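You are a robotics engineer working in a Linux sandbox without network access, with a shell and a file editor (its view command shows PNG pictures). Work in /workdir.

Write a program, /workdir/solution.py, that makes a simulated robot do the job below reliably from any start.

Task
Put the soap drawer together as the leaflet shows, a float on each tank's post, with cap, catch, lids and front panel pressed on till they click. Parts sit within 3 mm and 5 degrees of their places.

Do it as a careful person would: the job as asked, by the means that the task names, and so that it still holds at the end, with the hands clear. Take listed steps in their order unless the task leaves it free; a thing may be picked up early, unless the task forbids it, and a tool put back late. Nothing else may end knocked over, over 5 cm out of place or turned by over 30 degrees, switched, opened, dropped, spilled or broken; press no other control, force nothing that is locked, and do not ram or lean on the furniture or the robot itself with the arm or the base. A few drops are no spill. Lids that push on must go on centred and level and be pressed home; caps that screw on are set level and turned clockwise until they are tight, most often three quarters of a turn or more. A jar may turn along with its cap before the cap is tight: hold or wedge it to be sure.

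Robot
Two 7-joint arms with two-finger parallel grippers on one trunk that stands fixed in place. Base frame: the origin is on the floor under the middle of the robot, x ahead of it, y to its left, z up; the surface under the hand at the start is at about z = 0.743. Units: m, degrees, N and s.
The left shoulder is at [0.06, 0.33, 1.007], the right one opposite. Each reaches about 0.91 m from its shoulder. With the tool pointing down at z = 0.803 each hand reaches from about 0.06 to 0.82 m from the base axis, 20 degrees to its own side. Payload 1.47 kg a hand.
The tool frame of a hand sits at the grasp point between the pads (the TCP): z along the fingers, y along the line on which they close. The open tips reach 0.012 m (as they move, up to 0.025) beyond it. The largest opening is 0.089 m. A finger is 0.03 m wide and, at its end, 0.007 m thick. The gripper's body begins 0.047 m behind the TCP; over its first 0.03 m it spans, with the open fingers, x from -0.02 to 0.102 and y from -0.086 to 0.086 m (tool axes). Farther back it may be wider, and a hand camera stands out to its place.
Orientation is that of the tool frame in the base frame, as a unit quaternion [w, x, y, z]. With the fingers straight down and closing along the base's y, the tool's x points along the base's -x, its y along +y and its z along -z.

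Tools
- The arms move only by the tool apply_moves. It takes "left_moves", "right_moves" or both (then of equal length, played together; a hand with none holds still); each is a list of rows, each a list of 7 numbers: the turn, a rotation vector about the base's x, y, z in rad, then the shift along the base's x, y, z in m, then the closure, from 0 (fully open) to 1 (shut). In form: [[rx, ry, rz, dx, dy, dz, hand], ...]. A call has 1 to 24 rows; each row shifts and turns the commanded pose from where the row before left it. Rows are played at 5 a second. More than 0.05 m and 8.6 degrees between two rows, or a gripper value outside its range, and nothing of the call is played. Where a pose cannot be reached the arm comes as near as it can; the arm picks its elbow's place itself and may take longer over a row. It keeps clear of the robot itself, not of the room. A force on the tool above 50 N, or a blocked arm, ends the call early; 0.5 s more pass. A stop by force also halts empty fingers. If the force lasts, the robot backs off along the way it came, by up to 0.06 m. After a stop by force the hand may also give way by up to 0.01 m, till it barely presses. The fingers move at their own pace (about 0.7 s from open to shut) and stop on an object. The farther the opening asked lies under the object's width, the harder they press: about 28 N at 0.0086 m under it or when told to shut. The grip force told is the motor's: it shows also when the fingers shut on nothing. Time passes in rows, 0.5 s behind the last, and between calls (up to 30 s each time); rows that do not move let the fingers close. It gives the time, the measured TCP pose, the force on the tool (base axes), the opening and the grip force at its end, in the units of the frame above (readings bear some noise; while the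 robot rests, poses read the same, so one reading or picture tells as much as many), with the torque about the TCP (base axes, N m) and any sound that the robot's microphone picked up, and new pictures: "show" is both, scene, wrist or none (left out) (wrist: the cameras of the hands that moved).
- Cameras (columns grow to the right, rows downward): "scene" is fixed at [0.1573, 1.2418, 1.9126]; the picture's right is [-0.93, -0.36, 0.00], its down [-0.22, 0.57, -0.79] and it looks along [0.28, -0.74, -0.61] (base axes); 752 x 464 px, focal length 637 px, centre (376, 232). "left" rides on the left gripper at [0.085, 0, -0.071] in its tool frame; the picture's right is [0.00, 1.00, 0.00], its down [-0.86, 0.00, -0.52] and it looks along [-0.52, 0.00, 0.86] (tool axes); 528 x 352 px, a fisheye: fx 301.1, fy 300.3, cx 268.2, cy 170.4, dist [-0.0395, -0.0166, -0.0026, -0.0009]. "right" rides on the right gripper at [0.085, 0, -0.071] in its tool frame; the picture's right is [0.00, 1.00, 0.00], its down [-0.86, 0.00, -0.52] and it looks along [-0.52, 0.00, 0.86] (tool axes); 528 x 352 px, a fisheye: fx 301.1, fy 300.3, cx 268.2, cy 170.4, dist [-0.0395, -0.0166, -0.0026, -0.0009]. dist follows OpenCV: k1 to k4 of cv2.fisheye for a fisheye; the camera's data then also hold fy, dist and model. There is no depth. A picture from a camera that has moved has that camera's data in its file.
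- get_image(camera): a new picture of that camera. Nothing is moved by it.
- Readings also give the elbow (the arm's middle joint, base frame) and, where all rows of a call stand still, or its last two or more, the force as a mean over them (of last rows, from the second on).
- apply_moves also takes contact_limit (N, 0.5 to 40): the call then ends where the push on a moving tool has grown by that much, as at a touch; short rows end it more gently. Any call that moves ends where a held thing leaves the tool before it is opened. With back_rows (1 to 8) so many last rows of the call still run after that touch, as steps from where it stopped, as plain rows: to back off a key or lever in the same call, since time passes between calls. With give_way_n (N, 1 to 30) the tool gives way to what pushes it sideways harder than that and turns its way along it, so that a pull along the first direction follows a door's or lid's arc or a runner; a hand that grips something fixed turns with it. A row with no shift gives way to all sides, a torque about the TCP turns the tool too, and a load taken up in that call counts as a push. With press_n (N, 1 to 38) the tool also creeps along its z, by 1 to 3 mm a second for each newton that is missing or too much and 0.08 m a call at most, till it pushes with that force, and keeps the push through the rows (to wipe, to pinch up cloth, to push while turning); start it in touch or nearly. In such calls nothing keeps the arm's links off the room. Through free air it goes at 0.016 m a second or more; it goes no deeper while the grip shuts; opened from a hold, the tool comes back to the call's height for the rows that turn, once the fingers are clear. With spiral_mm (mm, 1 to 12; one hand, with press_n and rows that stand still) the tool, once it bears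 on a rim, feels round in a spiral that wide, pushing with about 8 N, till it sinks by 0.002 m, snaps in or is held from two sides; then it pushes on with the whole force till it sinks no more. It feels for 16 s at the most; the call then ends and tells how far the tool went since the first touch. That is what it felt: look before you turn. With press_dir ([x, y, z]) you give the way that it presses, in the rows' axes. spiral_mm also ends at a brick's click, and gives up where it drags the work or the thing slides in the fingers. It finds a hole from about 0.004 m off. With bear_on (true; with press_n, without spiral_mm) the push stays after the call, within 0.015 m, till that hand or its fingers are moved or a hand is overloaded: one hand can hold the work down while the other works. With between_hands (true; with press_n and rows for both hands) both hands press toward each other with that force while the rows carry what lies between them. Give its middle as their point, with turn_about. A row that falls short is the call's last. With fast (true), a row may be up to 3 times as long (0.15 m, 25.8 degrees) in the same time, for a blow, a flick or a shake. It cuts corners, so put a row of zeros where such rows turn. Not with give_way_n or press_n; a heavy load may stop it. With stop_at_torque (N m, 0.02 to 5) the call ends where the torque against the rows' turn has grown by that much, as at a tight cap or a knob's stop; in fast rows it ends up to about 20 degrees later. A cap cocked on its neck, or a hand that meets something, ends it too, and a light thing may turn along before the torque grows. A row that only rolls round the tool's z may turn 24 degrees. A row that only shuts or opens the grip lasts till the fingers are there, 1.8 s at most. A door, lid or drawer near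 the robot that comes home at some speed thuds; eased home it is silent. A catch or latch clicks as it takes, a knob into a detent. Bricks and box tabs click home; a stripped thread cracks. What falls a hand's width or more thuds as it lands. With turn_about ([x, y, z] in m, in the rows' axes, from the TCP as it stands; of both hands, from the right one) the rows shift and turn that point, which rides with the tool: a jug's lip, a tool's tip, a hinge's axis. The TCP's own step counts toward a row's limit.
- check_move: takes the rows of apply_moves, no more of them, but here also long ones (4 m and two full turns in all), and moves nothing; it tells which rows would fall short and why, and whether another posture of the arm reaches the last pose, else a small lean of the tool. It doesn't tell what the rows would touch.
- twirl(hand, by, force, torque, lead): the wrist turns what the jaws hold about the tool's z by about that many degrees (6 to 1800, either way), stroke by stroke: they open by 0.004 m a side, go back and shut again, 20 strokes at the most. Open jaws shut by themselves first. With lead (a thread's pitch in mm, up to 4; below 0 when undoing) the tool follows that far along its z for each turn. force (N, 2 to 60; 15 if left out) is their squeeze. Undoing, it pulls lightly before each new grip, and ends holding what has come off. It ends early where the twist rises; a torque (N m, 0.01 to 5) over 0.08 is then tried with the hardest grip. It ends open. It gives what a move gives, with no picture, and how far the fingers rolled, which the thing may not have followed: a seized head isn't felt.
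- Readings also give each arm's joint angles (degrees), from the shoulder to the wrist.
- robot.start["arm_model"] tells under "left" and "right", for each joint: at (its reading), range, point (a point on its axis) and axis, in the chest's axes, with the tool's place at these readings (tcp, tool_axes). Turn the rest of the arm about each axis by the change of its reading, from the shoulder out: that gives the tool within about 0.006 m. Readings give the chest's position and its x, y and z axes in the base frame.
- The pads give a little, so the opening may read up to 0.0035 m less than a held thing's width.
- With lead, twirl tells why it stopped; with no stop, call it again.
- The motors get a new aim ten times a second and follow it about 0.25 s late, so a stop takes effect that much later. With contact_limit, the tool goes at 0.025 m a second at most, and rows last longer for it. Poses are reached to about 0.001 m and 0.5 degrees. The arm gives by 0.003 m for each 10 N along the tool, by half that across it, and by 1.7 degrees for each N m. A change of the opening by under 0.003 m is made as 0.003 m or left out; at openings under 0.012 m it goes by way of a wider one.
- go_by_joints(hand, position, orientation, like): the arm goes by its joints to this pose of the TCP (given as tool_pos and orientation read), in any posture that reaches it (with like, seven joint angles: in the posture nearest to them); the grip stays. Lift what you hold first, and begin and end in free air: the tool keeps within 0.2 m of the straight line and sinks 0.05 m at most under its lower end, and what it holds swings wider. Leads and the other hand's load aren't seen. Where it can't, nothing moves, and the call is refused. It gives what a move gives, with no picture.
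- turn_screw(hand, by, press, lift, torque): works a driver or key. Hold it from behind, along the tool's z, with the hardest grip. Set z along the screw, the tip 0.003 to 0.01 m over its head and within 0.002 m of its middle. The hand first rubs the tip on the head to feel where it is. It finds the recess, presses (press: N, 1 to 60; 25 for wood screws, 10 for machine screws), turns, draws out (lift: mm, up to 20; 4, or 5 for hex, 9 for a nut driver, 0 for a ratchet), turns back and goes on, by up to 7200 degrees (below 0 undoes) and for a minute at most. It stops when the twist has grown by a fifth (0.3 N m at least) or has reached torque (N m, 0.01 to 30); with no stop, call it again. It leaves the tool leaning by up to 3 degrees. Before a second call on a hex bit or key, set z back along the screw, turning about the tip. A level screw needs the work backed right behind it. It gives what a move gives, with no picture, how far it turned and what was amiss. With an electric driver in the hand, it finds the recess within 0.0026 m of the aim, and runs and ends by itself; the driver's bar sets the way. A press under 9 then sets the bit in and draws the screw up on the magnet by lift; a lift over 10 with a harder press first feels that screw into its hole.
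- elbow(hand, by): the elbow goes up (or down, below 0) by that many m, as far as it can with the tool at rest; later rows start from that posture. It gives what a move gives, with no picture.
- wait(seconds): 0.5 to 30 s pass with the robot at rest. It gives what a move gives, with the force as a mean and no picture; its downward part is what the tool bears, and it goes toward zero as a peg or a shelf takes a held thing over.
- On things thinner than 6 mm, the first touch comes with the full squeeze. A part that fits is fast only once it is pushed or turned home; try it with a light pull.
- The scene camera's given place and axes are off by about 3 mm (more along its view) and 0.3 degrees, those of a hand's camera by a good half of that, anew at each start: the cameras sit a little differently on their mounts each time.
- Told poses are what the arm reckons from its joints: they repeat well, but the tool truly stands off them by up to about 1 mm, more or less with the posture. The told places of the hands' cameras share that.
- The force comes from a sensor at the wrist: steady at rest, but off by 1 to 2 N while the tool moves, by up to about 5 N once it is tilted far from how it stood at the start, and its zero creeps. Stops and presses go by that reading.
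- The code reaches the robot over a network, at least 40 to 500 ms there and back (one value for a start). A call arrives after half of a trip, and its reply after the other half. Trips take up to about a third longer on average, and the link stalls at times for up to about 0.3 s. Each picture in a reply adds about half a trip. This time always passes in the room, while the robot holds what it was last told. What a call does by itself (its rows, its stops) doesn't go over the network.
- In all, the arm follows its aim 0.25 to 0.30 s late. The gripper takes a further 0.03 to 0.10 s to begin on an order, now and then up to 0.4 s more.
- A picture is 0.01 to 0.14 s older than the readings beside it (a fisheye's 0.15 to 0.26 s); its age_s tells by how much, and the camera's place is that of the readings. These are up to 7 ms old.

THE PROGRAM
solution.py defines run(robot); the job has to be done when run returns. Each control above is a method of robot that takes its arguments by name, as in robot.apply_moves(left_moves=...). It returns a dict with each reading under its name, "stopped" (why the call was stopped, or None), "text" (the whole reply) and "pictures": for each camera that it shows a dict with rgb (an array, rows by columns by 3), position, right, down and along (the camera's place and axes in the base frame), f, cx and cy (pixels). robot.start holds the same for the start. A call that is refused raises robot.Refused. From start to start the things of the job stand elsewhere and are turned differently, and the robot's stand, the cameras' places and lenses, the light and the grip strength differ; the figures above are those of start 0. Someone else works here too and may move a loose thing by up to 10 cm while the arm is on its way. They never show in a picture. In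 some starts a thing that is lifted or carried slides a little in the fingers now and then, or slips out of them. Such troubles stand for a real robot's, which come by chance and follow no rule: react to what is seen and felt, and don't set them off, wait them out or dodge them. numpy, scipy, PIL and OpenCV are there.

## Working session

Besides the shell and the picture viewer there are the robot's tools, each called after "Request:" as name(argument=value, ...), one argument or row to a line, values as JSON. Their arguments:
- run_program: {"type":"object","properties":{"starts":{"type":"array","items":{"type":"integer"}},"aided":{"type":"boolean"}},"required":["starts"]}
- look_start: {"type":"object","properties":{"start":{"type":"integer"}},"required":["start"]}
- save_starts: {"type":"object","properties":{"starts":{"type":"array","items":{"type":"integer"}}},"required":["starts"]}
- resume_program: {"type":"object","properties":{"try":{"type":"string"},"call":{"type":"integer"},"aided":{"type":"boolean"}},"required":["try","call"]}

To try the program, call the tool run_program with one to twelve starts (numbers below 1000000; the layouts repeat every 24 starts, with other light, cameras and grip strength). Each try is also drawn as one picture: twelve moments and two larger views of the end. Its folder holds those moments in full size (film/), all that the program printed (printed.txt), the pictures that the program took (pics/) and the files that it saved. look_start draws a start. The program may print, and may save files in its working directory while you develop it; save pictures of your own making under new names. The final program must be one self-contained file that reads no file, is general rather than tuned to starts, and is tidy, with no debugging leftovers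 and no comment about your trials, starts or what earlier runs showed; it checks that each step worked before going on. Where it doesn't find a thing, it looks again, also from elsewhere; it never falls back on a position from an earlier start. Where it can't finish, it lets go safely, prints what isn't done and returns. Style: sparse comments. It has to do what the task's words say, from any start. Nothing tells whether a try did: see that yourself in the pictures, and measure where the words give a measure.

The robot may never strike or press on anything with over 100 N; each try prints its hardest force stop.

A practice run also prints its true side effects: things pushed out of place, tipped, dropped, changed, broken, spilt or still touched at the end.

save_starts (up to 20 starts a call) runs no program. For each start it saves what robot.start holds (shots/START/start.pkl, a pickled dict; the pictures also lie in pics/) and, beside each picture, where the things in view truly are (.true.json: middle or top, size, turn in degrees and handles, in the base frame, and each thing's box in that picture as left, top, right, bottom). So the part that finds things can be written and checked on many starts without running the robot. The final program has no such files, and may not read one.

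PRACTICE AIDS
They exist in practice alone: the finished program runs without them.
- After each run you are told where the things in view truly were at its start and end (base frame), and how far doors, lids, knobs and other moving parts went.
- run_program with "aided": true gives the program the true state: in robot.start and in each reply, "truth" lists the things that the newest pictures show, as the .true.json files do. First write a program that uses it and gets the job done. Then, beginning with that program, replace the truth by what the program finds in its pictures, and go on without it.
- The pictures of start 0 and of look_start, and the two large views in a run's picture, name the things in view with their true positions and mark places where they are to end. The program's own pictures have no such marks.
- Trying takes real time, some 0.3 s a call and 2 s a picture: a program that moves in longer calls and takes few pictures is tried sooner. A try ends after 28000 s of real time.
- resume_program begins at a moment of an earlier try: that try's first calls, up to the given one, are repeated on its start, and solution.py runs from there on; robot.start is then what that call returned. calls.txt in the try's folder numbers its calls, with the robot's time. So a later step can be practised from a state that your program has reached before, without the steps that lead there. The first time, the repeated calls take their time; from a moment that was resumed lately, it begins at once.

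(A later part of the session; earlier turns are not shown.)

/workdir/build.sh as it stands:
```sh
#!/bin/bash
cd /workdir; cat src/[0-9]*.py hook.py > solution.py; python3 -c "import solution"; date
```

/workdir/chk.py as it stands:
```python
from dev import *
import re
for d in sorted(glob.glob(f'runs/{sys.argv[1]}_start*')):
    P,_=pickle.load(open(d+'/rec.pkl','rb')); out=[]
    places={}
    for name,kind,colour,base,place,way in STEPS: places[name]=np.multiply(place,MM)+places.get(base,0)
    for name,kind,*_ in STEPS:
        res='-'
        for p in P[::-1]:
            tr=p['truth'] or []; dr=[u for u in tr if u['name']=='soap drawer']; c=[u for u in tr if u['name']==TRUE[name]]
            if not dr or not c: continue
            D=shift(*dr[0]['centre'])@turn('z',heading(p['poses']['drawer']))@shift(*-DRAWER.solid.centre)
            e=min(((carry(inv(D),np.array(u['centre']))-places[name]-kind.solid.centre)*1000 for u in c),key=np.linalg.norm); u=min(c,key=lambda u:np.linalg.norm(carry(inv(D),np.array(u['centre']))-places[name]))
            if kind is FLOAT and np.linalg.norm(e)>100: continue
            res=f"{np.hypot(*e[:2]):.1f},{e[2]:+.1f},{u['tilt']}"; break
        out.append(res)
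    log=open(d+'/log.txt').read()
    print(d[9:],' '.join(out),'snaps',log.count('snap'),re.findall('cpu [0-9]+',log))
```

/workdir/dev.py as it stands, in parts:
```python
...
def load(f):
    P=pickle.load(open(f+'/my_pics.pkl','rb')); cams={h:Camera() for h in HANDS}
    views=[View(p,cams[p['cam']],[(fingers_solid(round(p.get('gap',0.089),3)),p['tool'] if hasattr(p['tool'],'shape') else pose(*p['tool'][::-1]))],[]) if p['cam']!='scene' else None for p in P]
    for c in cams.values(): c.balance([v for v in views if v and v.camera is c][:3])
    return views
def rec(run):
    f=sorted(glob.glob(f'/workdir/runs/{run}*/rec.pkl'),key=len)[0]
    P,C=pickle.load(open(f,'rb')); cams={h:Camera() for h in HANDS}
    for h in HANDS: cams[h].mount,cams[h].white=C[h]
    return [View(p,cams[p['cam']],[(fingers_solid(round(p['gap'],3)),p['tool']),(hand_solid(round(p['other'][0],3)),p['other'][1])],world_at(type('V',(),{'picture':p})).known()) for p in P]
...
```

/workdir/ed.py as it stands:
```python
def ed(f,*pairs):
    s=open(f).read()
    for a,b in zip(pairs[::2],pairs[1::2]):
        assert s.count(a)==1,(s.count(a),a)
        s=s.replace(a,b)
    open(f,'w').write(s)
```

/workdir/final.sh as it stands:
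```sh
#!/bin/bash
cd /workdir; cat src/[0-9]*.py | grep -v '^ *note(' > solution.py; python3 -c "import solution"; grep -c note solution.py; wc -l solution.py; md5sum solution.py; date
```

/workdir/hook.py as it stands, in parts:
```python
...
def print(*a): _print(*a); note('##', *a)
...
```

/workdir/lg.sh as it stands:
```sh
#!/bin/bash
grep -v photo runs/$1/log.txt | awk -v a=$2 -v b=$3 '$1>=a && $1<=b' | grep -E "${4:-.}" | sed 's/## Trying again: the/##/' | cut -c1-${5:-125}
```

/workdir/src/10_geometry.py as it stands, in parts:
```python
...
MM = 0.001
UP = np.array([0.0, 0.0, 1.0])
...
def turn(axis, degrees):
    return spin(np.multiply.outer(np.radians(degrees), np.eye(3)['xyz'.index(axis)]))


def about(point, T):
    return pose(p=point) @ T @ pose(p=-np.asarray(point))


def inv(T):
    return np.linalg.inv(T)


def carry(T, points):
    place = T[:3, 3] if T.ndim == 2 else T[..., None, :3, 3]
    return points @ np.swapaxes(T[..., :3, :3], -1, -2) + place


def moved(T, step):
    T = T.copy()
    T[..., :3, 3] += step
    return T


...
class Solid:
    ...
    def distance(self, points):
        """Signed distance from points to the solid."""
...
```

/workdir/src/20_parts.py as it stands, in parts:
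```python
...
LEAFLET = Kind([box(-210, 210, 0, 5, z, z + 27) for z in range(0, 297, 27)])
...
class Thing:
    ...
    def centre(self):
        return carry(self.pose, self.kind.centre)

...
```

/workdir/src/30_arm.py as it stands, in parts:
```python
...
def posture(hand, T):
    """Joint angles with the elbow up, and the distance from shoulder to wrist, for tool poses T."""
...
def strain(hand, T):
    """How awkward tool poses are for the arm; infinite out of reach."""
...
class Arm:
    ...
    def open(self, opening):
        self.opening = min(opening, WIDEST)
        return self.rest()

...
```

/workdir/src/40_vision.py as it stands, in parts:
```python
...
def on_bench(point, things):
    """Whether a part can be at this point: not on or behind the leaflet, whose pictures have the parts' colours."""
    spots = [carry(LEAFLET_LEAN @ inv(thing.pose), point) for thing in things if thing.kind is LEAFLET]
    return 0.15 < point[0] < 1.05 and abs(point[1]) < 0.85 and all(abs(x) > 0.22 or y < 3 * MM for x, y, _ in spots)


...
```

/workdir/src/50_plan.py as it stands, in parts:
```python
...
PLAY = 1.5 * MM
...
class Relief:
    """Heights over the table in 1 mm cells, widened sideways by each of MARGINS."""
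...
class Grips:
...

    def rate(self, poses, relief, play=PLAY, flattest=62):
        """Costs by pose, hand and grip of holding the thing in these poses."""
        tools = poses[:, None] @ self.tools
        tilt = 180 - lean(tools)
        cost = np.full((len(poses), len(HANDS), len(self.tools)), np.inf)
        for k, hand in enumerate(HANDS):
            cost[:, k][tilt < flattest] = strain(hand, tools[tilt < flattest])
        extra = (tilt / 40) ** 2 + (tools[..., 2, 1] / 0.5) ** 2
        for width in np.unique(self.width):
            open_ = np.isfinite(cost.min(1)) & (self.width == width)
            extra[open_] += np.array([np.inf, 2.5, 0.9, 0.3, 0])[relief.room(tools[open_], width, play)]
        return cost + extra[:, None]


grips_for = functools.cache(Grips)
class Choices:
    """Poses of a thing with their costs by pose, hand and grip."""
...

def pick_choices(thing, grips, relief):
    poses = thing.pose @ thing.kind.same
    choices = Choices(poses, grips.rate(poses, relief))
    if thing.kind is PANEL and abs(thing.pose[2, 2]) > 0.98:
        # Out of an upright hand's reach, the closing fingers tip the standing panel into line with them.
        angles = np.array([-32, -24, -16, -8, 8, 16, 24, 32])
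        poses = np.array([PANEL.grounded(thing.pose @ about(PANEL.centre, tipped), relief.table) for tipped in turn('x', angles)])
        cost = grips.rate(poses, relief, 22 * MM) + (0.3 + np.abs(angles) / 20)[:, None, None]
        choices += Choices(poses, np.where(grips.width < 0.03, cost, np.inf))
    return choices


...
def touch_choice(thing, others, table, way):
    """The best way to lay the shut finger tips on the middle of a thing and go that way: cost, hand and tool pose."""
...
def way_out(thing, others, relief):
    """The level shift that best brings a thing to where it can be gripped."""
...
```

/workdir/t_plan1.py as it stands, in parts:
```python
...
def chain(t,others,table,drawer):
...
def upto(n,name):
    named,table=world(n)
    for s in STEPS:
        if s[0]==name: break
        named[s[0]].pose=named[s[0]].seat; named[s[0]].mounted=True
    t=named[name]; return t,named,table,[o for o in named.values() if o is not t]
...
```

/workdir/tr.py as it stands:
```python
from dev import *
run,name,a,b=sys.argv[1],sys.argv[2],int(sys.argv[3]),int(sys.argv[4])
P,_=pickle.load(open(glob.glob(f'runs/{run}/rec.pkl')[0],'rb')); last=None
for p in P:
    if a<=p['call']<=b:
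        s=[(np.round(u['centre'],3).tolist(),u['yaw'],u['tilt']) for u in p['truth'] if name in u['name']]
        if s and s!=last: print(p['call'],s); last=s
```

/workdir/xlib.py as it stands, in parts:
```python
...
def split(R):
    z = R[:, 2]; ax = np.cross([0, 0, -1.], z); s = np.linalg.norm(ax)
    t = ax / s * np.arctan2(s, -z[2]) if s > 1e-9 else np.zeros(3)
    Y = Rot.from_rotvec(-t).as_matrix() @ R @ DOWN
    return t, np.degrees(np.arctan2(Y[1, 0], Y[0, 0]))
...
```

Request:
run_program(
  starts=[23],
  aided=true,
)

```text
start 23: the program ran to its end; ended at 173 s after 125 calls; force stops 0; side effects: none; picture: runs/022_start23/film.png
truly, at the start (base frame, m): soap drawer middle [0.579, 0.265, 0.764], turned 76.0 degrees; blue detergent tank middle [0.546, 0.458, 0.766], turned -72.0 degrees; tank float middle [0.571, 0.625, 0.746], turned 88.0 degrees; pink softener tank middle [0.605, 0.068, 0.766], turned -78.0 degrees; tank float middle [0.633, -0.113, 0.746], turned 96.0 degrees; powder flap middle [0.801, -0.083, 0.771], turned -87.0 degrees; blue tank lid middle [0.64, -0.011, 0.748], turned -87.0 degrees; pink tank lid middle [0.519, 0.555, 0.748], turned -88.0 degrees; siphon cap middle [0.762, 0.097, 0.755], turned 13.0 degrees; release catch middle [0.549, 0.671, 0.747], turned -103.0 degrees; drawer front panel middle [0.709, 0.576, 0.747], turned -121.0 degrees
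truly, at the end (base frame, m): soap drawer middle [0.579, 0.265, 0.764], turned 76.0 degrees; blue detergent tank middle [0.546, 0.458, 0.766], turned -72.0 degrees; tank float middle [0.571, 0.625, 0.746], turned 88.0 degrees; pink softener tank middle [0.605, 0.068, 0.766], turned -78.0 degrees; tank float middle [0.633, -0.113, 0.746], turned 96.0 degrees; powder flap middle [0.801, -0.083, 0.771], turned -87.0 degrees; blue tank lid middle [0.64, -0.011, 0.748], turned -87.0 degrees; pink tank lid middle [0.519, 0.555, 0.748], turned -88.0 degrees; siphon cap middle [0.762, 0.097, 0.755], turned 13.0 degrees; release catch middle [0.549, 0.671, 0.747], turned -103.0 degrees; drawer front panel middle [0.709, 0.576, 0.747], turned -121.0 degrees; slotted rest middle [0.799, -0.083, 0.745], turned -87.0 degrees; trinket dish middle [1.017, -0.22, 0.749], turned -95.0 degrees; pillar candle middle [0.885, 0.852, 0.796], turned -71.0 degrees
 1.0mm 0.2deg [-18, 67, 47, 64, -60, 22, 98] [68, 31, 13] 
  0.625 1.2mm 0.3deg [-12, 73, 48, 51, -56, 26, 91] [54, 23, 19] 
  0.632 0.7mm 0.3deg [-10, 76, 49, 46, -54, 28, 88] [49, 21, 21] 
  0.638 0.4mm 0.5deg [-8, 78, 50, 41, -54, 29, 85] [44, 20, 23] 
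  0.643 0.5mm 0.3deg [-5, 80, 51, 35, -52, 32, 82] [38, 18, 26] 
  0.648 1.2mm 0.5deg [2, 86, 53, 18, -49, 37, 75] [29, 16, 30] 
tilt 53 180 0 [ 0.78  0.15 -0.6 ]
  0.6 1.3mm 0.4deg [-12, 68, 38, 60, -80, 15, 59] [67, 76, 1] 
  0.625 1.3mm 0.2deg [-8, 75, 42, 47, -73, 20, 47] [54, 0, 6] 
  0.632 0.3mm 0.2deg [-6, 78, 43, 42, -71, 21, 43] [49, 0, 9] 
  0.638 0.6mm 0.1deg [-4, 80, 45, 37, -69, 23, 39] [44, 0, 11] 
  0.643 0.9mm 0.3deg [-2, 83, 46, 31, -67, 24, 34] [38, 0, 14] 
  0.648 1.2mm 0.4deg [4, 87, 42, 20, -55, 26, 25] [29, 0, 18] 
tilt 53 180 6 [ 0.76  0.25 -0.6 ]
  0.6 0.3mm 0.2deg [-23, 67, 50, 70, -90, 15, 63] [68, 77, 12] 
  0.625 0.5mm 0.3deg [-14, 79, 55, 49, -78, 21, 43] [54, 31, 8] 
  0.632 0.8mm 0.4deg [-11, 81, 57, 43, -75, 23, 38] [49, 26, 10] 
  0.638 1.1mm 0.6deg [-9, 83, 58, 39, -74, 23, 35] [44, 23, 12] 
  0.643 0.7mm 0.4deg [-6, 86, 60, 33, -71, 25, 29] [38, 20, 15] 
  0.648 0.8mm 0.2deg [1, 89, 60, 20, -63, 28, 19] [29, 17, 19] 
tilt 62 180 0 [ 0.86  0.17 -0.47]
  0.6 0.9mm 0.4deg [-13, 72, 42, 55, -111, 12, 84] [68, 0, -13] 
  0.625 1.5mm 0.2deg [-9, 80, 46, 43, -98, 13, 65] [54, 0, -6] 
  0.632 0.4mm 0.5deg [-7, 83, 48, 38, -93, 14, 57] [49, 0, -4] 
  0.638 0.3mm 0.2deg [-5, 86, 51, 33, -90, 14, 51] [44, 0, -1] 
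  0.643 1.0mm 0.1deg [-2, 89, 54, 27, -86, 16, 44] [38, 0, 1] 
  0.648 0.9mm 0.4deg [8, 88, 15, 22, -25, 9, 21] [29, 0, 6] 
tilt 70 180 0 [ 0.92  0.18 -0.34]
  0.6 0.3mm 0.2deg [18, 67, -17, 67, -14, -25, 39] [68, 0, -24] 
  0.625 1.1mm 0.2deg [14, 74, -13, 53, -17, -18, 39] [54, 0, -18] 
  0.632 1.3mm 0.3deg [12, 76, -10, 48, -18, -15, 38] [49, 0, -15] 
  0.638 0.4mm 0.4deg [11, 79, -7, 42, -20, -12, 37] [44, 0, -13] 
  0.643 1.6mm 0.3deg [10, 83, -4, 35, -20, -9, 34] [38, 0, -10] 
  0.648 1.3mm 0.2deg [8, 88, 4, 25, -22, -4, 29] [29, 0, -6] 
tilt 70 180 10 [ 0.89  0.32 -0.33]
  0.6 0.6mm 0.4deg [15, 69, -23, 62, -38, -32, 69] [68, -30, -27] 
  0.625 0.6mm 0.3deg [6, 75, -9, 46, -54, -22, 74] [54, -41, -22] 
  0.632 0.4mm 0.3deg [2, 78, 2, 42, -62, -18, 73] [49, -46, -20] 
  0.638 2.0mm 0.4deg [2, 79, 5, 40, -63, -16, 71] [44, -53, -19] 
  0.643 0.7mm 0.2deg [-2, 80, 17, 40, -64, -12, 61] [38, -62, -17] 
  0.648 0.7mm 0.3deg [-2, 81, 20, 39, -64, -11, 58] [29, -78, -16]
```

```bash
cd /workdir && head -24 runs/022_start23/printed.txt; cp old/final_021.py solution.py; grep -n "strain(" src/*.py | cut -c1-150
```

```text
tilt 0 180 0 [-0. -0. -1.]
  0.6 0.6mm 0.5deg [-20, 57, 58, 66, -47, 78, 32] [68, 0, 68] 
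  0.625 0.8mm 0.2deg [-12, 63, 55, 52, -47, 83, 28] [54, 0, 74] 
  0.632 0.7mm 0.3deg [-9, 64, 54, 47, -47, 85, 26] [49, 0, 76] 
  0.638 0.5mm 0.5deg [-7, 66, 53, 42, -47, 86, 25] [44, 0, 78] 
  0.643 0.8mm 0.4deg [-4, 68, 52, 36, -47, 88, 24] [38, 0, 81] 
  0.648 1.1mm 0.3deg [4, 74, 50, 20, -47, 93, 19] [29, 0, 85] 
tilt 30 180 0 [ 0.48  0.1  -0.87]
  0.6 0.5mm 0.2deg [-14, 60, 44, 64, -52, 42, 35] [68, 0, 31] 
  0.625 1.1mm 0.4deg [-9, 66, 44, 52, -51, 45, 31] [54, 0, 37] 
  0.632 0.8mm 0.1deg [-6, 68, 44, 46, -50, 48, 29] [49, 0, 40] 
  0.638 0.2mm 0.2deg [-4, 70, 43, 42, -49, 49, 27] [44, 0, 42] 
  0.643 0.4mm 0.4deg [-2, 72, 43, 37, -49, 50, 25] [38, 0, 45] 
  0.648 0.8mm 0.4deg [4, 76, 34, 25, -37, 53, 19] [29, 0, 49] 
tilt 45 180 0 [ 0.69  0.14 -0.71]
  0.6 0.3mm 0.2deg [-11, 64, 38, 62, -63, 23, 45] [68, 0, 11] 
  0.625 0.9mm 0.5deg [-8, 71, 40, 50, -59, 27, 37] [54, 0, 17] 
  0.632 1.1mm 0.6deg [-5, 74, 40, 44, -57, 30, 34] [49, 0, 20] 
  0.638 0.6mm 0.4deg [-4, 75, 41, 40, -56, 30, 32] [44, 0, 22] 
  0.643 0.8mm 0.3deg [-1, 78, 42, 34, -55, 32, 29] [38, 0, 25] 
  0.648 1.7mm 0.2deg [3, 84, 44, 22, -53, 36, 24] [29, 0, 29] 
tilt 45 120 8 [ 0.67  0.27 -0.69]
  0.6 1.0mm 0.2deg [-18, 67, 47, 64, -60, 22, 98] [68, 31, 13] 
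  0.625 1.2mm 0.3deg [-12, 73, 48, 51, -56, 26, 91] [54, 23, 19] 
src/30_arm.py:75:def strain(hand, T):
src/50_plan.py:115:            cost[:, k][tilt < flattest] = strain(hand, tools[tilt < flattest])
src/50_plan.py:201:            cost = total[k] + strain(hand, airs @ first) + strain(OTHER[hand], airs @ second)
src/50_plan.py:288:    cost = np.array([cost + np.maximum(strain(hand, tools), strain(hand, stops[-1])) for hand in HANDS])
src/60_bench.py:137:            cost = plain + strain(hand, tools)
src/60_bench.py:166:            cost = strain(arm.hand, holding) + abs(roll) / 35 if roll else 0
src/70_job.py:160:        self.set_down(poses[strain(self.holder, poses @ self.grip.tools).argmin()])
```

```bash
cd /workdir && cat t_plan.py t_drop.py | head -70; cat > moves.py <<'E'
import glob,pickle,numpy as np
n=0
for f in sorted(glob.glob('runs/0[012]*/rec.pkl')):
    if f[5:8] not in('011','012','013','015','016','020','010','009'): continue
    try: P,_=pickle.load(open(f,'rb'))
    except Exception: continue
    n+=1; first={}; done=set()
    for p in P:
        for u in p['truth'] or []:
            if 'float' in u['name']: continue
            c=np.array(u['centre']); k=u['name']
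            if k not in first: first[k]=(c,u['yaw'],u['tilt'])
            elif k not in done and np.linalg.norm(c-first[k][0])>0.012:
                done.add(k); d=c-first[k][0]
                if abs(d[2])<0.002 and not p['load']: print(f[5:-8],p['call'],k,first[k][0][:2].round(2),(d[:2]*1000).round(),round(np.linalg.norm(d)*1000),u['yaw']-first[k][1])
print(n)
E
python3 moves.py
```

```text
from dev import *
import layouts
def world(n):
    th=layouts.things(n); table=th['soap drawer']['foot_top_z'][0]-MAT
    named={'drawer':Thing('drawer',DRAWER,'white')}
    for name,kind,colour,base,place,way in STEPS: named[name]=Thing(name,kind,colour,named[base],place,way)
    fl=sorted([u for k,u in th.items() if k.startswith('tank float')],key=lambda u:-u['centre'][1])
    if abs(wrap(th['soap drawer']['yaw']+90))>90: fl=fl[::-1]
    for t in named.values():
        u=fl.pop(0) if t.kind is FLOAT else th[TRUE[t.name]]
        T=shift(*u['centre'])@turn('z',u['yaw'])@turn('x',u['tilt'])@shift(*-t.kind.solid.centre)
        t.pose=t.kind.grounded(T,table+(MAT if t.kind is DRAWER else SLOT_FLOOR if t.kind is FLAP else 0))
    st=named['stand']=Thing('stand',STAND,'wood'); f=named['powder flap'].pose; st.pose=shift(f[0,3],f[1,3],table)@turn('z',heading(f))
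    return named,table
if __name__=='__main__':
  for k in (CAP,CATCH,FLAP,TANK,FLOAT,LID,PANEL): t0=time.time(); print(len(grips_for(k).cost),round(grips_for(k).cost.min(),1),round(time.time()-t0,1),end='; ')
  print()
  for n in eval(sys.argv[1]):
    named,table=world(n); out=[]; t0=time.time()
    for step in STEPS:
        t=named[step[0]]; relief=Relief([o for o in named.values() if o is not t],table); p=Plan(t,relief,named['drawer'])
        out.append('NONE' if p.cost==np.inf else f"{p.cost:.1f}{p.hand[0]}{'' if p.air is None else 'H'}{'' if p.seats else 'T'} {180-lean(t.pose@p.stance@p.grip.tools):.0f}/{180-lean(p.goal@p.last_grip.tools):.0f} w{p.grip.width*1000:.0f}"); t.pose=t.seat
    print(n,'|'.join(o.ljust(15) for o in out),round(time.time()-t0))
from t_plan1 import *
rng=np.random.default_rng(int(sys.argv[3])); name=sys.argv[1]
for _ in range(int(sys.argv[2])):
    n=int(rng.integers(24)); t,named,table,others=upto(n,name); k=t.kind; c0=t.centre
    while True:
        f=rng.uniform()**2; c=c0*(1-f)+f*t.seat[:3,3]+rng.normal(size=3)*0.05; j=int(rng.integers(k is FLAP,len(k.rests)))
        t.pose=shift(c[0],c[1],table)@turn('z',rng.uniform(0,360))@k.rests[j]
        if min(o.kind.hull.distance(carry(inv(o.pose)@t.pose,k.solid.points)).min() for o in others)>0 and min(k.hull.distance(carry(inv(t.pose)@o.pose,o.kind.solid.points)).min() for o in others)>0: break
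    t0=time.time(); print(n,c[:2].round(2),j,chain(t,others,table,named['drawer']),round(time.time()-t0),flush=True)
009_start10 35 siphon cap [ 0.71 -0.11] [-68.  37.] 77 -1.0
010_start0 84 release catch [0.73 0.27] [35. 75.] 83 -9.0
010_start11 60 release catch [0.73 0.36] [65. 62.] 90 5.0
010_start11 175 soap drawer [ 0.66 -0.02] [-9.  9.] 13 -2.0
010_start11 348 pink tank lid [0.68 0.26] [ -14. -120.] 121 -4.0
010_start16 77 release catch [0.59 0.56] [  2. -51.] 51 0.0
011_start12 36 siphon cap [ 0.78 -0.12] [-39. -87.] 95 -1.0
011_start15 187 pink softener tank [ 0.55 -0.12] [-56. -39.] 68 -7.0
011_start18 74 release catch [0.65 0.4 ] [-44.  32.] 54 -7.0
012_start29 246 blue detergent tank [0.56 0.32] [ 87. -24.] 90 -3.0
012_start31 39 siphon cap [ 0.81 -0.2 ] [-237.  177.] 296 -244.0
012_start34 905 soap drawer [0.59 0.14] [ 0. 12.] 12 2.0
013_start27 262 blue detergent tank [0.59 0.24] [-50. -26.] 56 0.0
013_start27 338 pink softener tank [ 0.57 -0.16] [14. 48.] 50 7.0
013_start28 412 pink softener tank [ 0.61 -0.26] [-2. 20.] 20 -4.0
013_start29 98 release catch [0.66 0.48] [  84. -693.] 698 11.0
013_start29 309 blue detergent tank [0.56 0.32] [ 14. -10.] 17 6.0
013_start34 39 siphon cap [ 0.71 -0.11] [-107.  385.] 400 -22.0
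013_start41 40 siphon cap [ 0.74 -0.17] [-85. 252.] 266 -19.0
013_start42 753 soap drawer [0.65 0.04] [-12.   1.] 12 -3.0
013_start42 976 drawer front panel [0.74 0.38] [-38. -55.] 67 -14.0
013_start44 332 pink softener tank [ 0.56 -0.16] [-24.  16.] 29 -1.0
013_start44 367 soap drawer [0.64 0.  ] [-3. 13.] 13 -3.0
013_start46 98 release catch [0.59 0.41] [30. 64.] 71 4.0
013_start49 1024 pink tank lid [0.58 0.26] [-204. -233.] 310 121.0
015_start53 243 pink tank lid [0.62 0.42] [-24. -88.] 91 0.0
015_start55 229 pink tank lid [0.58 0.27] [36. 47.] 59 -1.0
015_start57 134 pink softener tank [ 0.62 -0.2 ] [-79.  40.] 89 -1.0
015_start58 117 blue detergent tank [0.56 0.31] [-60.  23.] 64 2.0
015_start59 169 pink softener tank [ 0.58 -0.2 ] [ 15. -31.] 34 -4.0
016_start61 62 release catch [0.63 0.38] [-51.  33.] 61 5.0
016_start62 292 blue tank lid [ 0.63 -0.28] [ -5. -52.] 52 -3.0
016_start65 66 release catch [0.66 0.38] [ 51. -53.] 74 3.0
016_start65 336 soap drawer [0.62 0.01] [-14.  -2.] 14 -2.0
016_start66 261 pink tank lid [0.61 0.32] [-54.  27.] 60 1.0
016_start69 173 soap drawer [0.65 0.21] [-10.  -7.] 12 3.0
016_start70 226 pink softener tank [ 0.57 -0.14] [-18. -25.] 31 0.0
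020_start101 55 release catch [0.66 0.48] [-52.  51.] 73 4.0
020_start101 191 soap drawer [0.64 0.14] [-10.   7.] 12 2.0
020_start104 245 pink tank lid [0.61 0.38] [  4. -79.] 79 -38.0
020_start105 61 release catch [0.59 0.3 ] [-81.  -6.] 81 4.0
020_start106 135 blue detergent tank [0.56 0.31] [-53.  22.] 57 1.0
80
```

```bash
cd /workdir && cat t_plan1.py ed.py; nproc; sed -n 72,90p src/30_arm.py
```

```text
from t_plan import *
def show(t,p): return 'NONE' if p.cost==np.inf else f"{p.cost:.1f}{p.hand[0]}{'' if p.air is None else 'H'}{'' if p.seats else 'H' if p.goal is None else 'T'} {180-lean(t.pose@p.stance@p.grip.tools):.0f}/{180-lean(p.last_grip.tools if p.goal is None else p.goal@p.last_grip.tools):.0f} w{p.grip.width*1000:.0f}/{p.last_grip.width*1000:.0f}"
def chain(t,others,table,drawer):
    out=[]; held=None; r=Relief(others,table)
    for _ in range(6):
        p=Plan(t,r,drawer,held); out.append(show(t,p))
        if p.cost==np.inf:
            way=None if held else way_out(t,others,r); out[-1]+=str(None if way is None else (way*1000).round()[:2])
            if way is None: break
            t.pose=moved(t.pose,way)
        elif p.seats: break
        elif p.goal is None: held=(OTHER[p.hand],p.last_grip)
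        else: held=None; t.pose=p.goal
    return ' > '.join(out)
def upto(n,name):
    named,table=world(n)
    for s in STEPS:
        if s[0]==name: break
        named[s[0]].pose=named[s[0]].seat; named[s[0]].mounted=True
    t=named[name]; return t,named,table,[o for o in named.values() if o is not t]
if __name__=='__main__':
  for n in eval(sys.argv[2]):
    t,named,table,others=upto(n,sys.argv[1]); t0=time.time()
    print(n,chain(t,others,table,named['drawer']),round(time.time()-t0,1))
def ed(f,*pairs):
    s=open(f).read()
    for a,b in zip(pairs[::2],pairs[1::2]):
        assert s.count(a)==1,(s.count(a),a)
        s=s.replace(a,b)
    open(f,'w').write(s)
2
    return np.degrees(np.stack(joints, -1)), stretch


def strain(hand, T):
    """How awkward tool poses are for the arm; infinite out of reach."""
    q, stretch = posture(hand, T)
    across = (carry(T, np.outer([0, -0.25], UP)) @ [-0.45, -SIDE[hand], 0]).max(-1)
    cost = 0.0
    for value, easy, limit in ((stretch, 0.605, 0.628), (stretch, 0.36, 0.23), (np.abs(q[..., 6]), 125, 166),
                               (q[..., 5], 32, 14), (q[..., 5], 120, 150), (np.abs(q[..., 4]), 55, 85),
                               (across, -0.06, 0.06)):
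        part = np.maximum((value - easy) / (limit - easy), 0)
        cost = cost + np.where(part > 1, np.inf, part ** 2)
    return cost


def tilt_and_yaw(T):
    tilt = swing(-UP, T[:3, 2])
    return tilt, heading(spin(-tilt) @ T @ DOWN)
```

```bash
cd /workdir && python3 - <<'E'
from ed import ed
ed('src/30_arm.py','''def strain(hand, T):
    """How awkward tool poses are for the arm; infinite out of reach."""
    q, stretch = posture(hand, T)
''','''def strain(hand, T, utmost=False):
    """How awkward tool poses are for the arm; infinite out of reach. At the utmost, elbow and wrist may be straight."""
    q, stretch = posture(hand, T)
    longest, least_bend = (0.647, -30) if utmost else (0.628, 14)
''','(stretch, 0.605, 0.628)','(stretch, 0.605, longest)','(q[..., 5], 32, 14)','(q[..., 5], 32, least_bend)',
'''    cost = 0.0
    for value''','''    cost = 4.0 * utmost
    for value''')
ed('src/50_plan.py','play=PLAY, flattest=62):','play=PLAY, flattest=62, utmost=False):','strain(hand, tools[tilt < flattest])','strain(hand, tools[tilt < flattest], utmost)',
'''def pick_choices(thing, grips, relief):''','''def pick_choices(thing, grips, relief, utmost=False):''',
'''Choices(poses, grips.rate(poses, relief))
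    if thing''','''Choices(poses, grips.rate(poses, relief, utmost=utmost))
    if thing''',
'grips.rate(poses, relief, 22 * MM) +','grips.rate(poses, relief, 22 * MM, utmost=utmost) +',
'''cost, np.inf))
    return choices
''','''cost, np.inf))
    return choices if utmost or np.isfinite(choices.best).any() else pick_choices(thing, grips, relief, True)
''')
E
cat > t_moved.py <<'E'
from t_plan1 import *
rng=np.random.default_rng(1)
LF={}
for f in glob.glob('runs/01[56]_*/rec.pkl')+glob.glob('runs/020_*/rec.pkl'):
    n=int(f.split('start')[1].split('/')[0])%24
    if n not in LF:
        p=[p for p in pickle.load(open(f,'rb'))[0] if 'leaflet' in p['poses']][-1]; LF[n]=moved(p['poses']['leaflet'],-p['table']*UP)
pickle.dump(LF,open('v/leaflets.pkl','wb'))
for name in sys.argv[1].split(','):
    cnt=[0,0,0]; bad=[]; far=[]
    for n in range(24):
        t,named,table,others=upto(n,name); k=t.kind; P0=t.pose; c0=t.centre
        if n in LF: lf=Thing('leaflet',LEAFLET,'white'); lf.pose=moved(LF[n],table*UP); others.append(lf)
        r=Relief(others,table); g=grips_for(k)
        for _ in range(int(sys.argv[2])):
            for _ in range(300):
                t.pose=moved(about(c0,turn('z',rng.uniform(-9,9)))@P0,turn('z',rng.uniform(0,360))[:3,0]*rng.uniform(0.05,0.1))
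                if on_bench(t.centre,others) and min(o.kind.hull.distance(carry(inv(o.pose)@t.pose,k.solid.points)).min() for o in others)>0.008 and min(k.hull.distance(carry(inv(t.pose)@o.pose,o.kind.solid.points)).min() for o in others)>0.008: break
            c=pick_choices(t,g,r).best.min(); u=pick_choices(t,g,r,True).best.min() if c>4 else 99
            j=2 if c==np.inf else 1 if c==u else 0; cnt[j]+=1
            if j==2: bad.append((n,t.centre[:2].round(2).tolist()))
            if j==1: far.append((n,t.centre[:2].round(3).tolist(),chain(t,others,table,named['drawer'])))
    print(name,cnt,'\n  none',bad,*['\n  '+str(f) for f in far],flush=True)
E
(OMP_NUM_THREADS=1 timeout 550 python3 t_moved.py "siphon cap,release catch,blue lid,pink tank" 8 > v/m1.txt 2>&1 &) ; OMP_NUM_THREADS=1 timeout 550 python3 t_moved.py "front panel,float of the pink tank,pink lid" 8 > v/m2.txt 2>&1; sleep 5; cat v/m1.txt v/m2.txt
```

```text
siphon cap [190, 1, 1] 
  none [(8, [0.93, -0.07])] 
  (8, [0.919, -0.141], '11.7r 52/52 w16/16')
release catch [191, 0, 1] 
  none [(3, [0.81, 0.44])]
blue lid [192, 0, 0] 
  none []
pink tank [192, 0, 0] 
  none []
front panel [190, 0, 2] 
  none [(14, [0.85, 0.32]), (14, [0.78, 0.44])]
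float of the pink tank [192, 0, 0] 
  none []
pink lid [192, 0, 0] 
  none []
```

```bash
cd /workdir && cat > t_moved2.py <<'E'
from t_plan1 import *
LF=pickle.load(open('v/leaflets.pkl','rb'))
for n,name,xy in ((8,'siphon cap',(.9,-.118)),(14,'front panel',(.85,.32)),(14,'front panel',(.78,.44)),(14,'front panel',(.83,.41)),(9,'front panel',(.96,.26)),(23,'front panel',(.79,.64)),(3,'release catch',(.81,.44))):
    t,named,table,others=upto(n,name)
    lf=Thing('leaflet',LEAFLET,'white'); lf.pose=moved(LF[n],table*UP); others.append(lf)
    t.pose=moved(t.pose,np.r_[xy-t.centre[:2],0]); r=Relief(others,table); g=grips_for(t.kind)
    out=[n,name,xy,pick_choices(t,g,r).best.min()]
    if out[-1]==np.inf:
        out.append([o.name for o in others if np.linalg.norm(o.centre-t.centre)<0.3 and np.isfinite(pick_choices(t,g,Relief([p for p in others if p is not o],table)).best).any()])
        t0=time.time(); way=way_out(t,others,r); out+=[(way*1000).round(),touch_choice(t,others,table,way)[:2],round(time.time()-t0)]
    print(*out,chain(t,others,table,named['drawer']),flush=True)
E
python3 t_moved2.py; ./build.sh; cat hook_resume.py | head -20
```

```text
8 siphon cap (0.9, -0.118) 5.852452495607138 10.1r 45/45 w16/16
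14 front panel (0.85, 0.32) inf [] [-100.    0.    0.] (np.float64(2.6673341101532655), 'left') 4 NONE[-100.    0.] > 4.4lH 8/8 w70/20
14 front panel (0.78, 0.44) inf [] [-48.   0.   0.] (np.float64(0.4741493394141732), 'left') 3 NONE[-48.   0.] > 4.4lH 0/0 w70/20
14 front panel (0.83, 0.41) inf [] [-100.    0.    0.] (np.float64(2.1621527755291114), 'left') 4 NONE[-100.    0.] > 4.3lH 0/0 w70/20
9 front panel (0.96, 0.26) inf [] [0. 0. 0.] (np.float64(inf), 'left') 1 NONE[0. 0.] > NONE[0. 0.] > NONE[0. 0.] > NONE[0. 0.] > NONE[0. 0.] > NONE[0. 0.]
23 front panel (0.79, 0.64) 0.9374270402533222 7.0lHT 30/22 w70/20 > 0.1l 0/0 w20/20
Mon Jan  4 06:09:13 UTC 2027

_first = Bench.first_look
def first_look(self):
    for h in HANDS:
        self.arms[h].open(WIDEST)
        if self.arms[h].pose[2, 3] < 0.93: self.arms[h].step((0.93 - self.arms[h].pose[2, 3]) * UP)
    done = self.parts[:DONE]; rest = self.parts[DONE:]
    _fm = self.find_missing
    def fm(views):
        for t in done: t.pose, t.mounted, t.clicked, t.sure, t.sigma = t.seat, True, True, True, ANYHOW
        _fm(views)
    self.find_missing = fm
    _first(self)
    del self.find_missing
    _adv = self.advance
    def adv(thing):
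        if self.parts.index(thing) > DONE: raise Retry('end')
        return _adv(thing)
    self.advance = adv
Bench.first_look = first_lookTraceback (most recent call last):
  File "/workdir/t_moved2.py", line 5, in <module>
    lf=Thing('leaflet',LEAFLET,'white'); lf.pose=moved(LF[n],table*UP); others.append(lf)
                                                       ~~^^^
KeyError: 3
```

Request:
resume_program(
  try="021_start1016",
  call=34,
  aided=true,
)

```text
start 1016: the program ran to its end; ended at 731 s after 289 calls; force stops 0; side effects: none; picture: runs/023_start1016/film.png
truly, at the start (base frame, m): soap drawer middle [0.637, 0.09, 0.763], turned -83.0 degrees; blue detergent tank middle [0.57, 0.254, 0.765], turned -84.0 degrees; tank float middle [0.448, 0.425, 0.745], turned 9.0 degrees; pink softener tank middle [0.645, -0.108, 0.765], turned -82.0 degrees; tank float middle [0.589, -0.298, 0.745], turned 83.0 degrees; powder flap middle [0.694, -0.296, 0.77], turned -71.0 degrees; blue tank lid middle [0.637, -0.198, 0.747], turned -78.0 degrees; pink tank lid middle [0.606, 0.381, 0.747], turned -90.0 degrees; siphon cap middle [0.845, -0.103, 0.762], turned 89.0 degrees; release catch middle [0.683, 0.501, 0.746], turned -85.0 degrees; drawer front panel middle [0.731, 0.372, 0.771], turned -81.0 degrees; slotted rest middle [0.692, -0.297, 0.744], turned -71.0 degrees
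truly, at the end (base frame, m): soap drawer middle [0.632, 0.091, 0.763], turned -83.0 degrees; blue detergent tank middle [0.621, 0.155, 0.772], turned -83.0 degrees; pink softener tank middle [0.637, 0.026, 0.772], turned -83.0 degrees; powder flap middle [0.624, 0.09, 0.773], turned -83.0 degrees; blue tank lid middle [0.615, 0.155, 0.806], turned -84.0 degrees; pink tank lid middle [0.631, 0.025, 0.806], turned -83.0 degrees; siphon cap middle [0.709, 0.099, 0.769], turned 67.0 degrees; drawer front panel middle [0.533, 0.079, 0.779], turned -83.0 degrees; pillar candle middle [0.915, 0.666, 0.796], turned -71.0 degrees; slotted rest middle [0.693, -0.297, 0.744], turned -71.0 degrees
```

```bash
cd /workdir && python3 tr.py 023_start1016 "siphon cap" 0 70; ./lg.sh 023_start1016 0 90 . 150; python3 chk.py 023; python3 tr.py 023_start1016 "release catch" 0 400
```

```text
3 [([0.9, -0.118, 0.762], 90.0, 0)]
37 [([0.714, 0.098, 0.851], 68.0, 0)]
56 [([0.712, 0.101, 0.769], 68.0, 0)]
 24 PLAN siphon cap 10.08 right seat  tilts 45 45 w 15.60
 27 behind siphon cap 0.98 81 0.49 0.02
 33 gap 15.60 15.60 [-0.4 0.1 1.1]
 37 drawer 0.97 75 [-1.2 1.0 -0.2] 0.05 [0.1 0.2]
 37 load 1 0.76 6 0.88 13 14 [0.8 0.8] SLID [-0.1 0.1 0 0 -0.1 0.1] [-2.3 0.1 2.1 0 -1.7 -1.7]
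 37 observer 2.36 0.00
 40 drawer 0.97 75 [0.0 0 -0.2] 0.03 [0.1 0.2]
 40 load 2 0.89 39 0.94 47 101 [0.3 0.2] SLID [0.6 0.2 -0.7 -0.1 0.6 -2.1] [2.1 0.4 -2.5 -0.1 1.6 1.9]
 41 TRUTH rel [-0.3 -0.4 -0.1] drawer [-1.8 0.4 2.4] yaw 151 tilt 0
 46 sink [0.3 -0.1 22.6] [-0.8 -0.2 1.0]
 47 spiral [-0.1 1.9 0.6] [-2.3 -4.8 11.0]
 49 sink [-0.6 1.9 0.7] [1.1 -2.6 4.8]
 50 press 13 [-0.5 -3.6 13.0] [-0.6 1.8 0.5]
 51    >  snap
 51 press 22 [-1.0 -4.7 22.1] [-0.1 1.1 -0.8]
 52 ease [1.1 -2.6 1.9]
 56 drawer 0.98 91 [-1.1 1.8 -0.2] 0.58 [0.1 0.1]
 56 confirm 0.98 81 [-0.2 0 0] 0.08 inf
 56 TRUTH rel [0.4 0.6 0.2] drawer [-1.9 0.2 2.2] yaw 151 tilt 0
 56 PLAN release catch 0.97 left seat  tilts 15 15 w 26.00
 60 behind release catch 0.95 56 1.64 0.45
 66 gap 26.10 26.00 [-0.3 0.4 0]
 70 drawer 0.97 177 [0 -2.4 0.1] 0.07 [0.1 0.1]
 70 load 1 0.94 22 0.95 24 34 [0.6 0.7]  [-0.6 0.2 0 -0.1 -0.2 0] [-1.5 0.3 1.0 -0.1 0.3 0]
 70 TRUTH rel [-0.1 0.4 -0.5] drawer [-2.0 -2.1 2.3] yaw 0 tilt 0
 75 sink [-0.2 -0.4 1.7] [-0.4 0.8 0.2]
 76 press 13 [-2.5 2.2 13.3] [-0.3 -0.5 1.4]
 77    >  snap
 77 press 22 [-4.7 3.5 23.1] [-0.3 0 0.3]
 78 ease [0.5 1.1 2.5]
 82 drawer 0.99 240 [0.2 0.1 0.3] 0.11 [0.1 0.1]
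 82 confirm 0.94 56 [-0.2 -0.2 -0.1] 0.13 inf
 82 TRUTH rel [0.4 0.2 -0.5] drawer [-1.8 -2.1 2.5] yaw 0 tilt 0
 82 PLAN powder flap 0.23 right seat  tilts 5 8 w 6.00
 85 behind powder flap 0.81 101 1.70 0.44
start1016 1.0,-0.3,0 0.3,+0.5,0 0.4,-0.3,0 0.7,-0.3,0 0.5,-0.3,0 0.7,+1.2,0 0.8,+1.2,0 0.8,-0.3,0 0.6,-0.3,0 0.6,-0.3,0 snaps 5 ['cpu 49']
3 [([0.683, 0.501, 0.746], -85.0, 0)]
70 [([0.739, 0.035, 0.834], -83.0, 0)]
82 [([0.739, 0.034, 0.785], -83.0, 0)]
139 [([0.74, 0.034, 0.785], -83.0, 0)]
234 [([0.735, 0.032, 0.785], -83.0, 0)]
```

```bash
cd /workdir && ./final.sh && cp solution.py old/final_024.py && cp -r src old/src_024 && diff old/final_021.py solution.py; python3 fl.py 021; cat fl.py
```

```text
0
1950 solution.py
03f9b5d551507449827727e4f2bf8f5b  solution.py
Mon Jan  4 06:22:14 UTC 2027
415,416c415,416
< def strain(hand, T):
<     """How awkward tool poses are for the arm; infinite out of reach."""
---
> def strain(hand, T, utmost=False):
>     """How awkward tool poses are for the arm; infinite out of reach. At the utmost, elbow and wrist may be straight."""
417a418
>     longest, least_bend = (0.647, -30) if utmost else (0.628, 14)
419,421c420,422
<     cost = 0.0
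<     for value, easy, limit in ((stretch, 0.605, 0.628), (stretch, 0.36, 0.23), (np.abs(q[..., 6]), 125, 166),
<                                (q[..., 5], 32, 14), (q[..., 5], 120, 150), (np.abs(q[..., 4]), 55, 85),
---
>     cost = 4.0 * utmost
>     for value, easy, limit in ((stretch, 0.605, longest), (stretch, 0.36, 0.23), (np.abs(q[..., 6]), 125, 166),
>                                (q[..., 5], 32, least_bend), (q[..., 5], 120, 150), (np.abs(q[..., 4]), 55, 85),
1026c1027
<     def rate(self, poses, relief, play=PLAY, flattest=62):
---
>     def rate(self, poses, relief, play=PLAY, flattest=62, utmost=False):
1032c1033
<             cost[:, k][tilt < flattest] = strain(hand, tools[tilt < flattest])
---
>             cost[:, k][tilt < flattest] = strain(hand, tools[tilt < flattest], utmost)
1056c1057
< def pick_choices(thing, grips, relief):
---
> def pick_choices(thing, grips, relief, utmost=False):
1058c1059
<     choices = Choices(poses, grips.rate(poses, relief))
---
>     choices = Choices(poses, grips.rate(poses, relief, utmost=utmost))
1063c1064
<         cost = grips.rate(poses, relief, 22 * MM) + (0.3 + np.abs(angles) / 20)[:, None, None]
---
>         cost = grips.rate(poses, relief, 22 * MM, utmost=utmost) + (0.3 + np.abs(angles) / 20)[:, None, None]
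1065c1066
<     return choices
---
>     return choices if utmost or np.isfinite(choices.best).any() else pick_choices(thing, grips, relief, True)
runs/021_start1015 blue none
runs/021_start1016 blue none
runs/021_start1016 pink none
runs/021_start1017 pink none
runs/021_start1020 pink none
import sys,glob,cv2,numpy as np,json
# for each run: the roundest view of an orange blob inside the blue tank, and inside the pink one
ims=[]
for d in sorted(glob.glob(f'runs/{sys.argv[1]}_start*')):
    found={'blue':[],'pink':[]}
    files=[f for f in sorted(glob.glob(d+'/pics/*.png')) if 'scene' not in f]
    for f in files[-32:]:
        im=cv2.imread(f); g=cv2.GaussianBlur(im,(5,5),0); h=cv2.cvtColor(g,cv2.COLOR_BGR2HSV)
        m=((h[...,0]>7)&(h[...,0]<32)&(h[...,1]>90)&(h[...,2]>18)).astype(np.uint8)
        m=cv2.morphologyEx(m,cv2.MORPH_OPEN,np.ones((3,3)))
        col={'blue':(h[...,0]>90)&(h[...,0]<125)&(h[...,1]>50),'pink':((h[...,0]>150)|(h[...,0]<4))&(h[...,1]>50)}
        n,l,st,c=cv2.connectedComponentsWithStats(m)
        for i in range(1,n):
            x,y,w,hh,a=st[i]
            if not 250<a<2500 or max(w,hh)>62 or x<3 or y<3 or x+w>524 or y+hh>348: continue
            b=np.zeros_like(m); cv2.fillConvexPoly(b,cv2.convexHull(np.argwhere(l==i)[:,::-1].astype(np.int32)),1)
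            ring=(cv2.dilate(b,np.ones((17,17)))-cv2.dilate(b,np.ones((7,7))))>0
            for k in col:
                if col[k][ring].mean()>0.6: found[k].append((min(w,hh)/max(w,hh)+a/3000,f,im,c[i]))
    for k in found:
        if not found[k]: print(d,k,'none'); ims.append(np.zeros((200,200,3),np.uint8)); continue
        _,f,im,c=max(found[k],key=lambda t:t[0]); crop=cv2.getRectSubPix(im,(110,110),tuple(map(float,c))); crop=cv2.resize(crop,(200,200),interpolation=cv2.INTER_CUBIC)
        crop=(255*(crop/255.)**0.65).astype(np.uint8)
        cv2.putText(crop,d.split('start')[1]+' '+f.split('/')[-1][:3],(3,15),0,0.5,(0,255,255),1); ims.append(crop)
c=8
while len(ims)%c: ims.append(0*ims[0])
cv2.imwrite('v/a.png',np.vstack([np.hstack(ims[i:i+c]) for i in range(0,len(ims),c)]))
```

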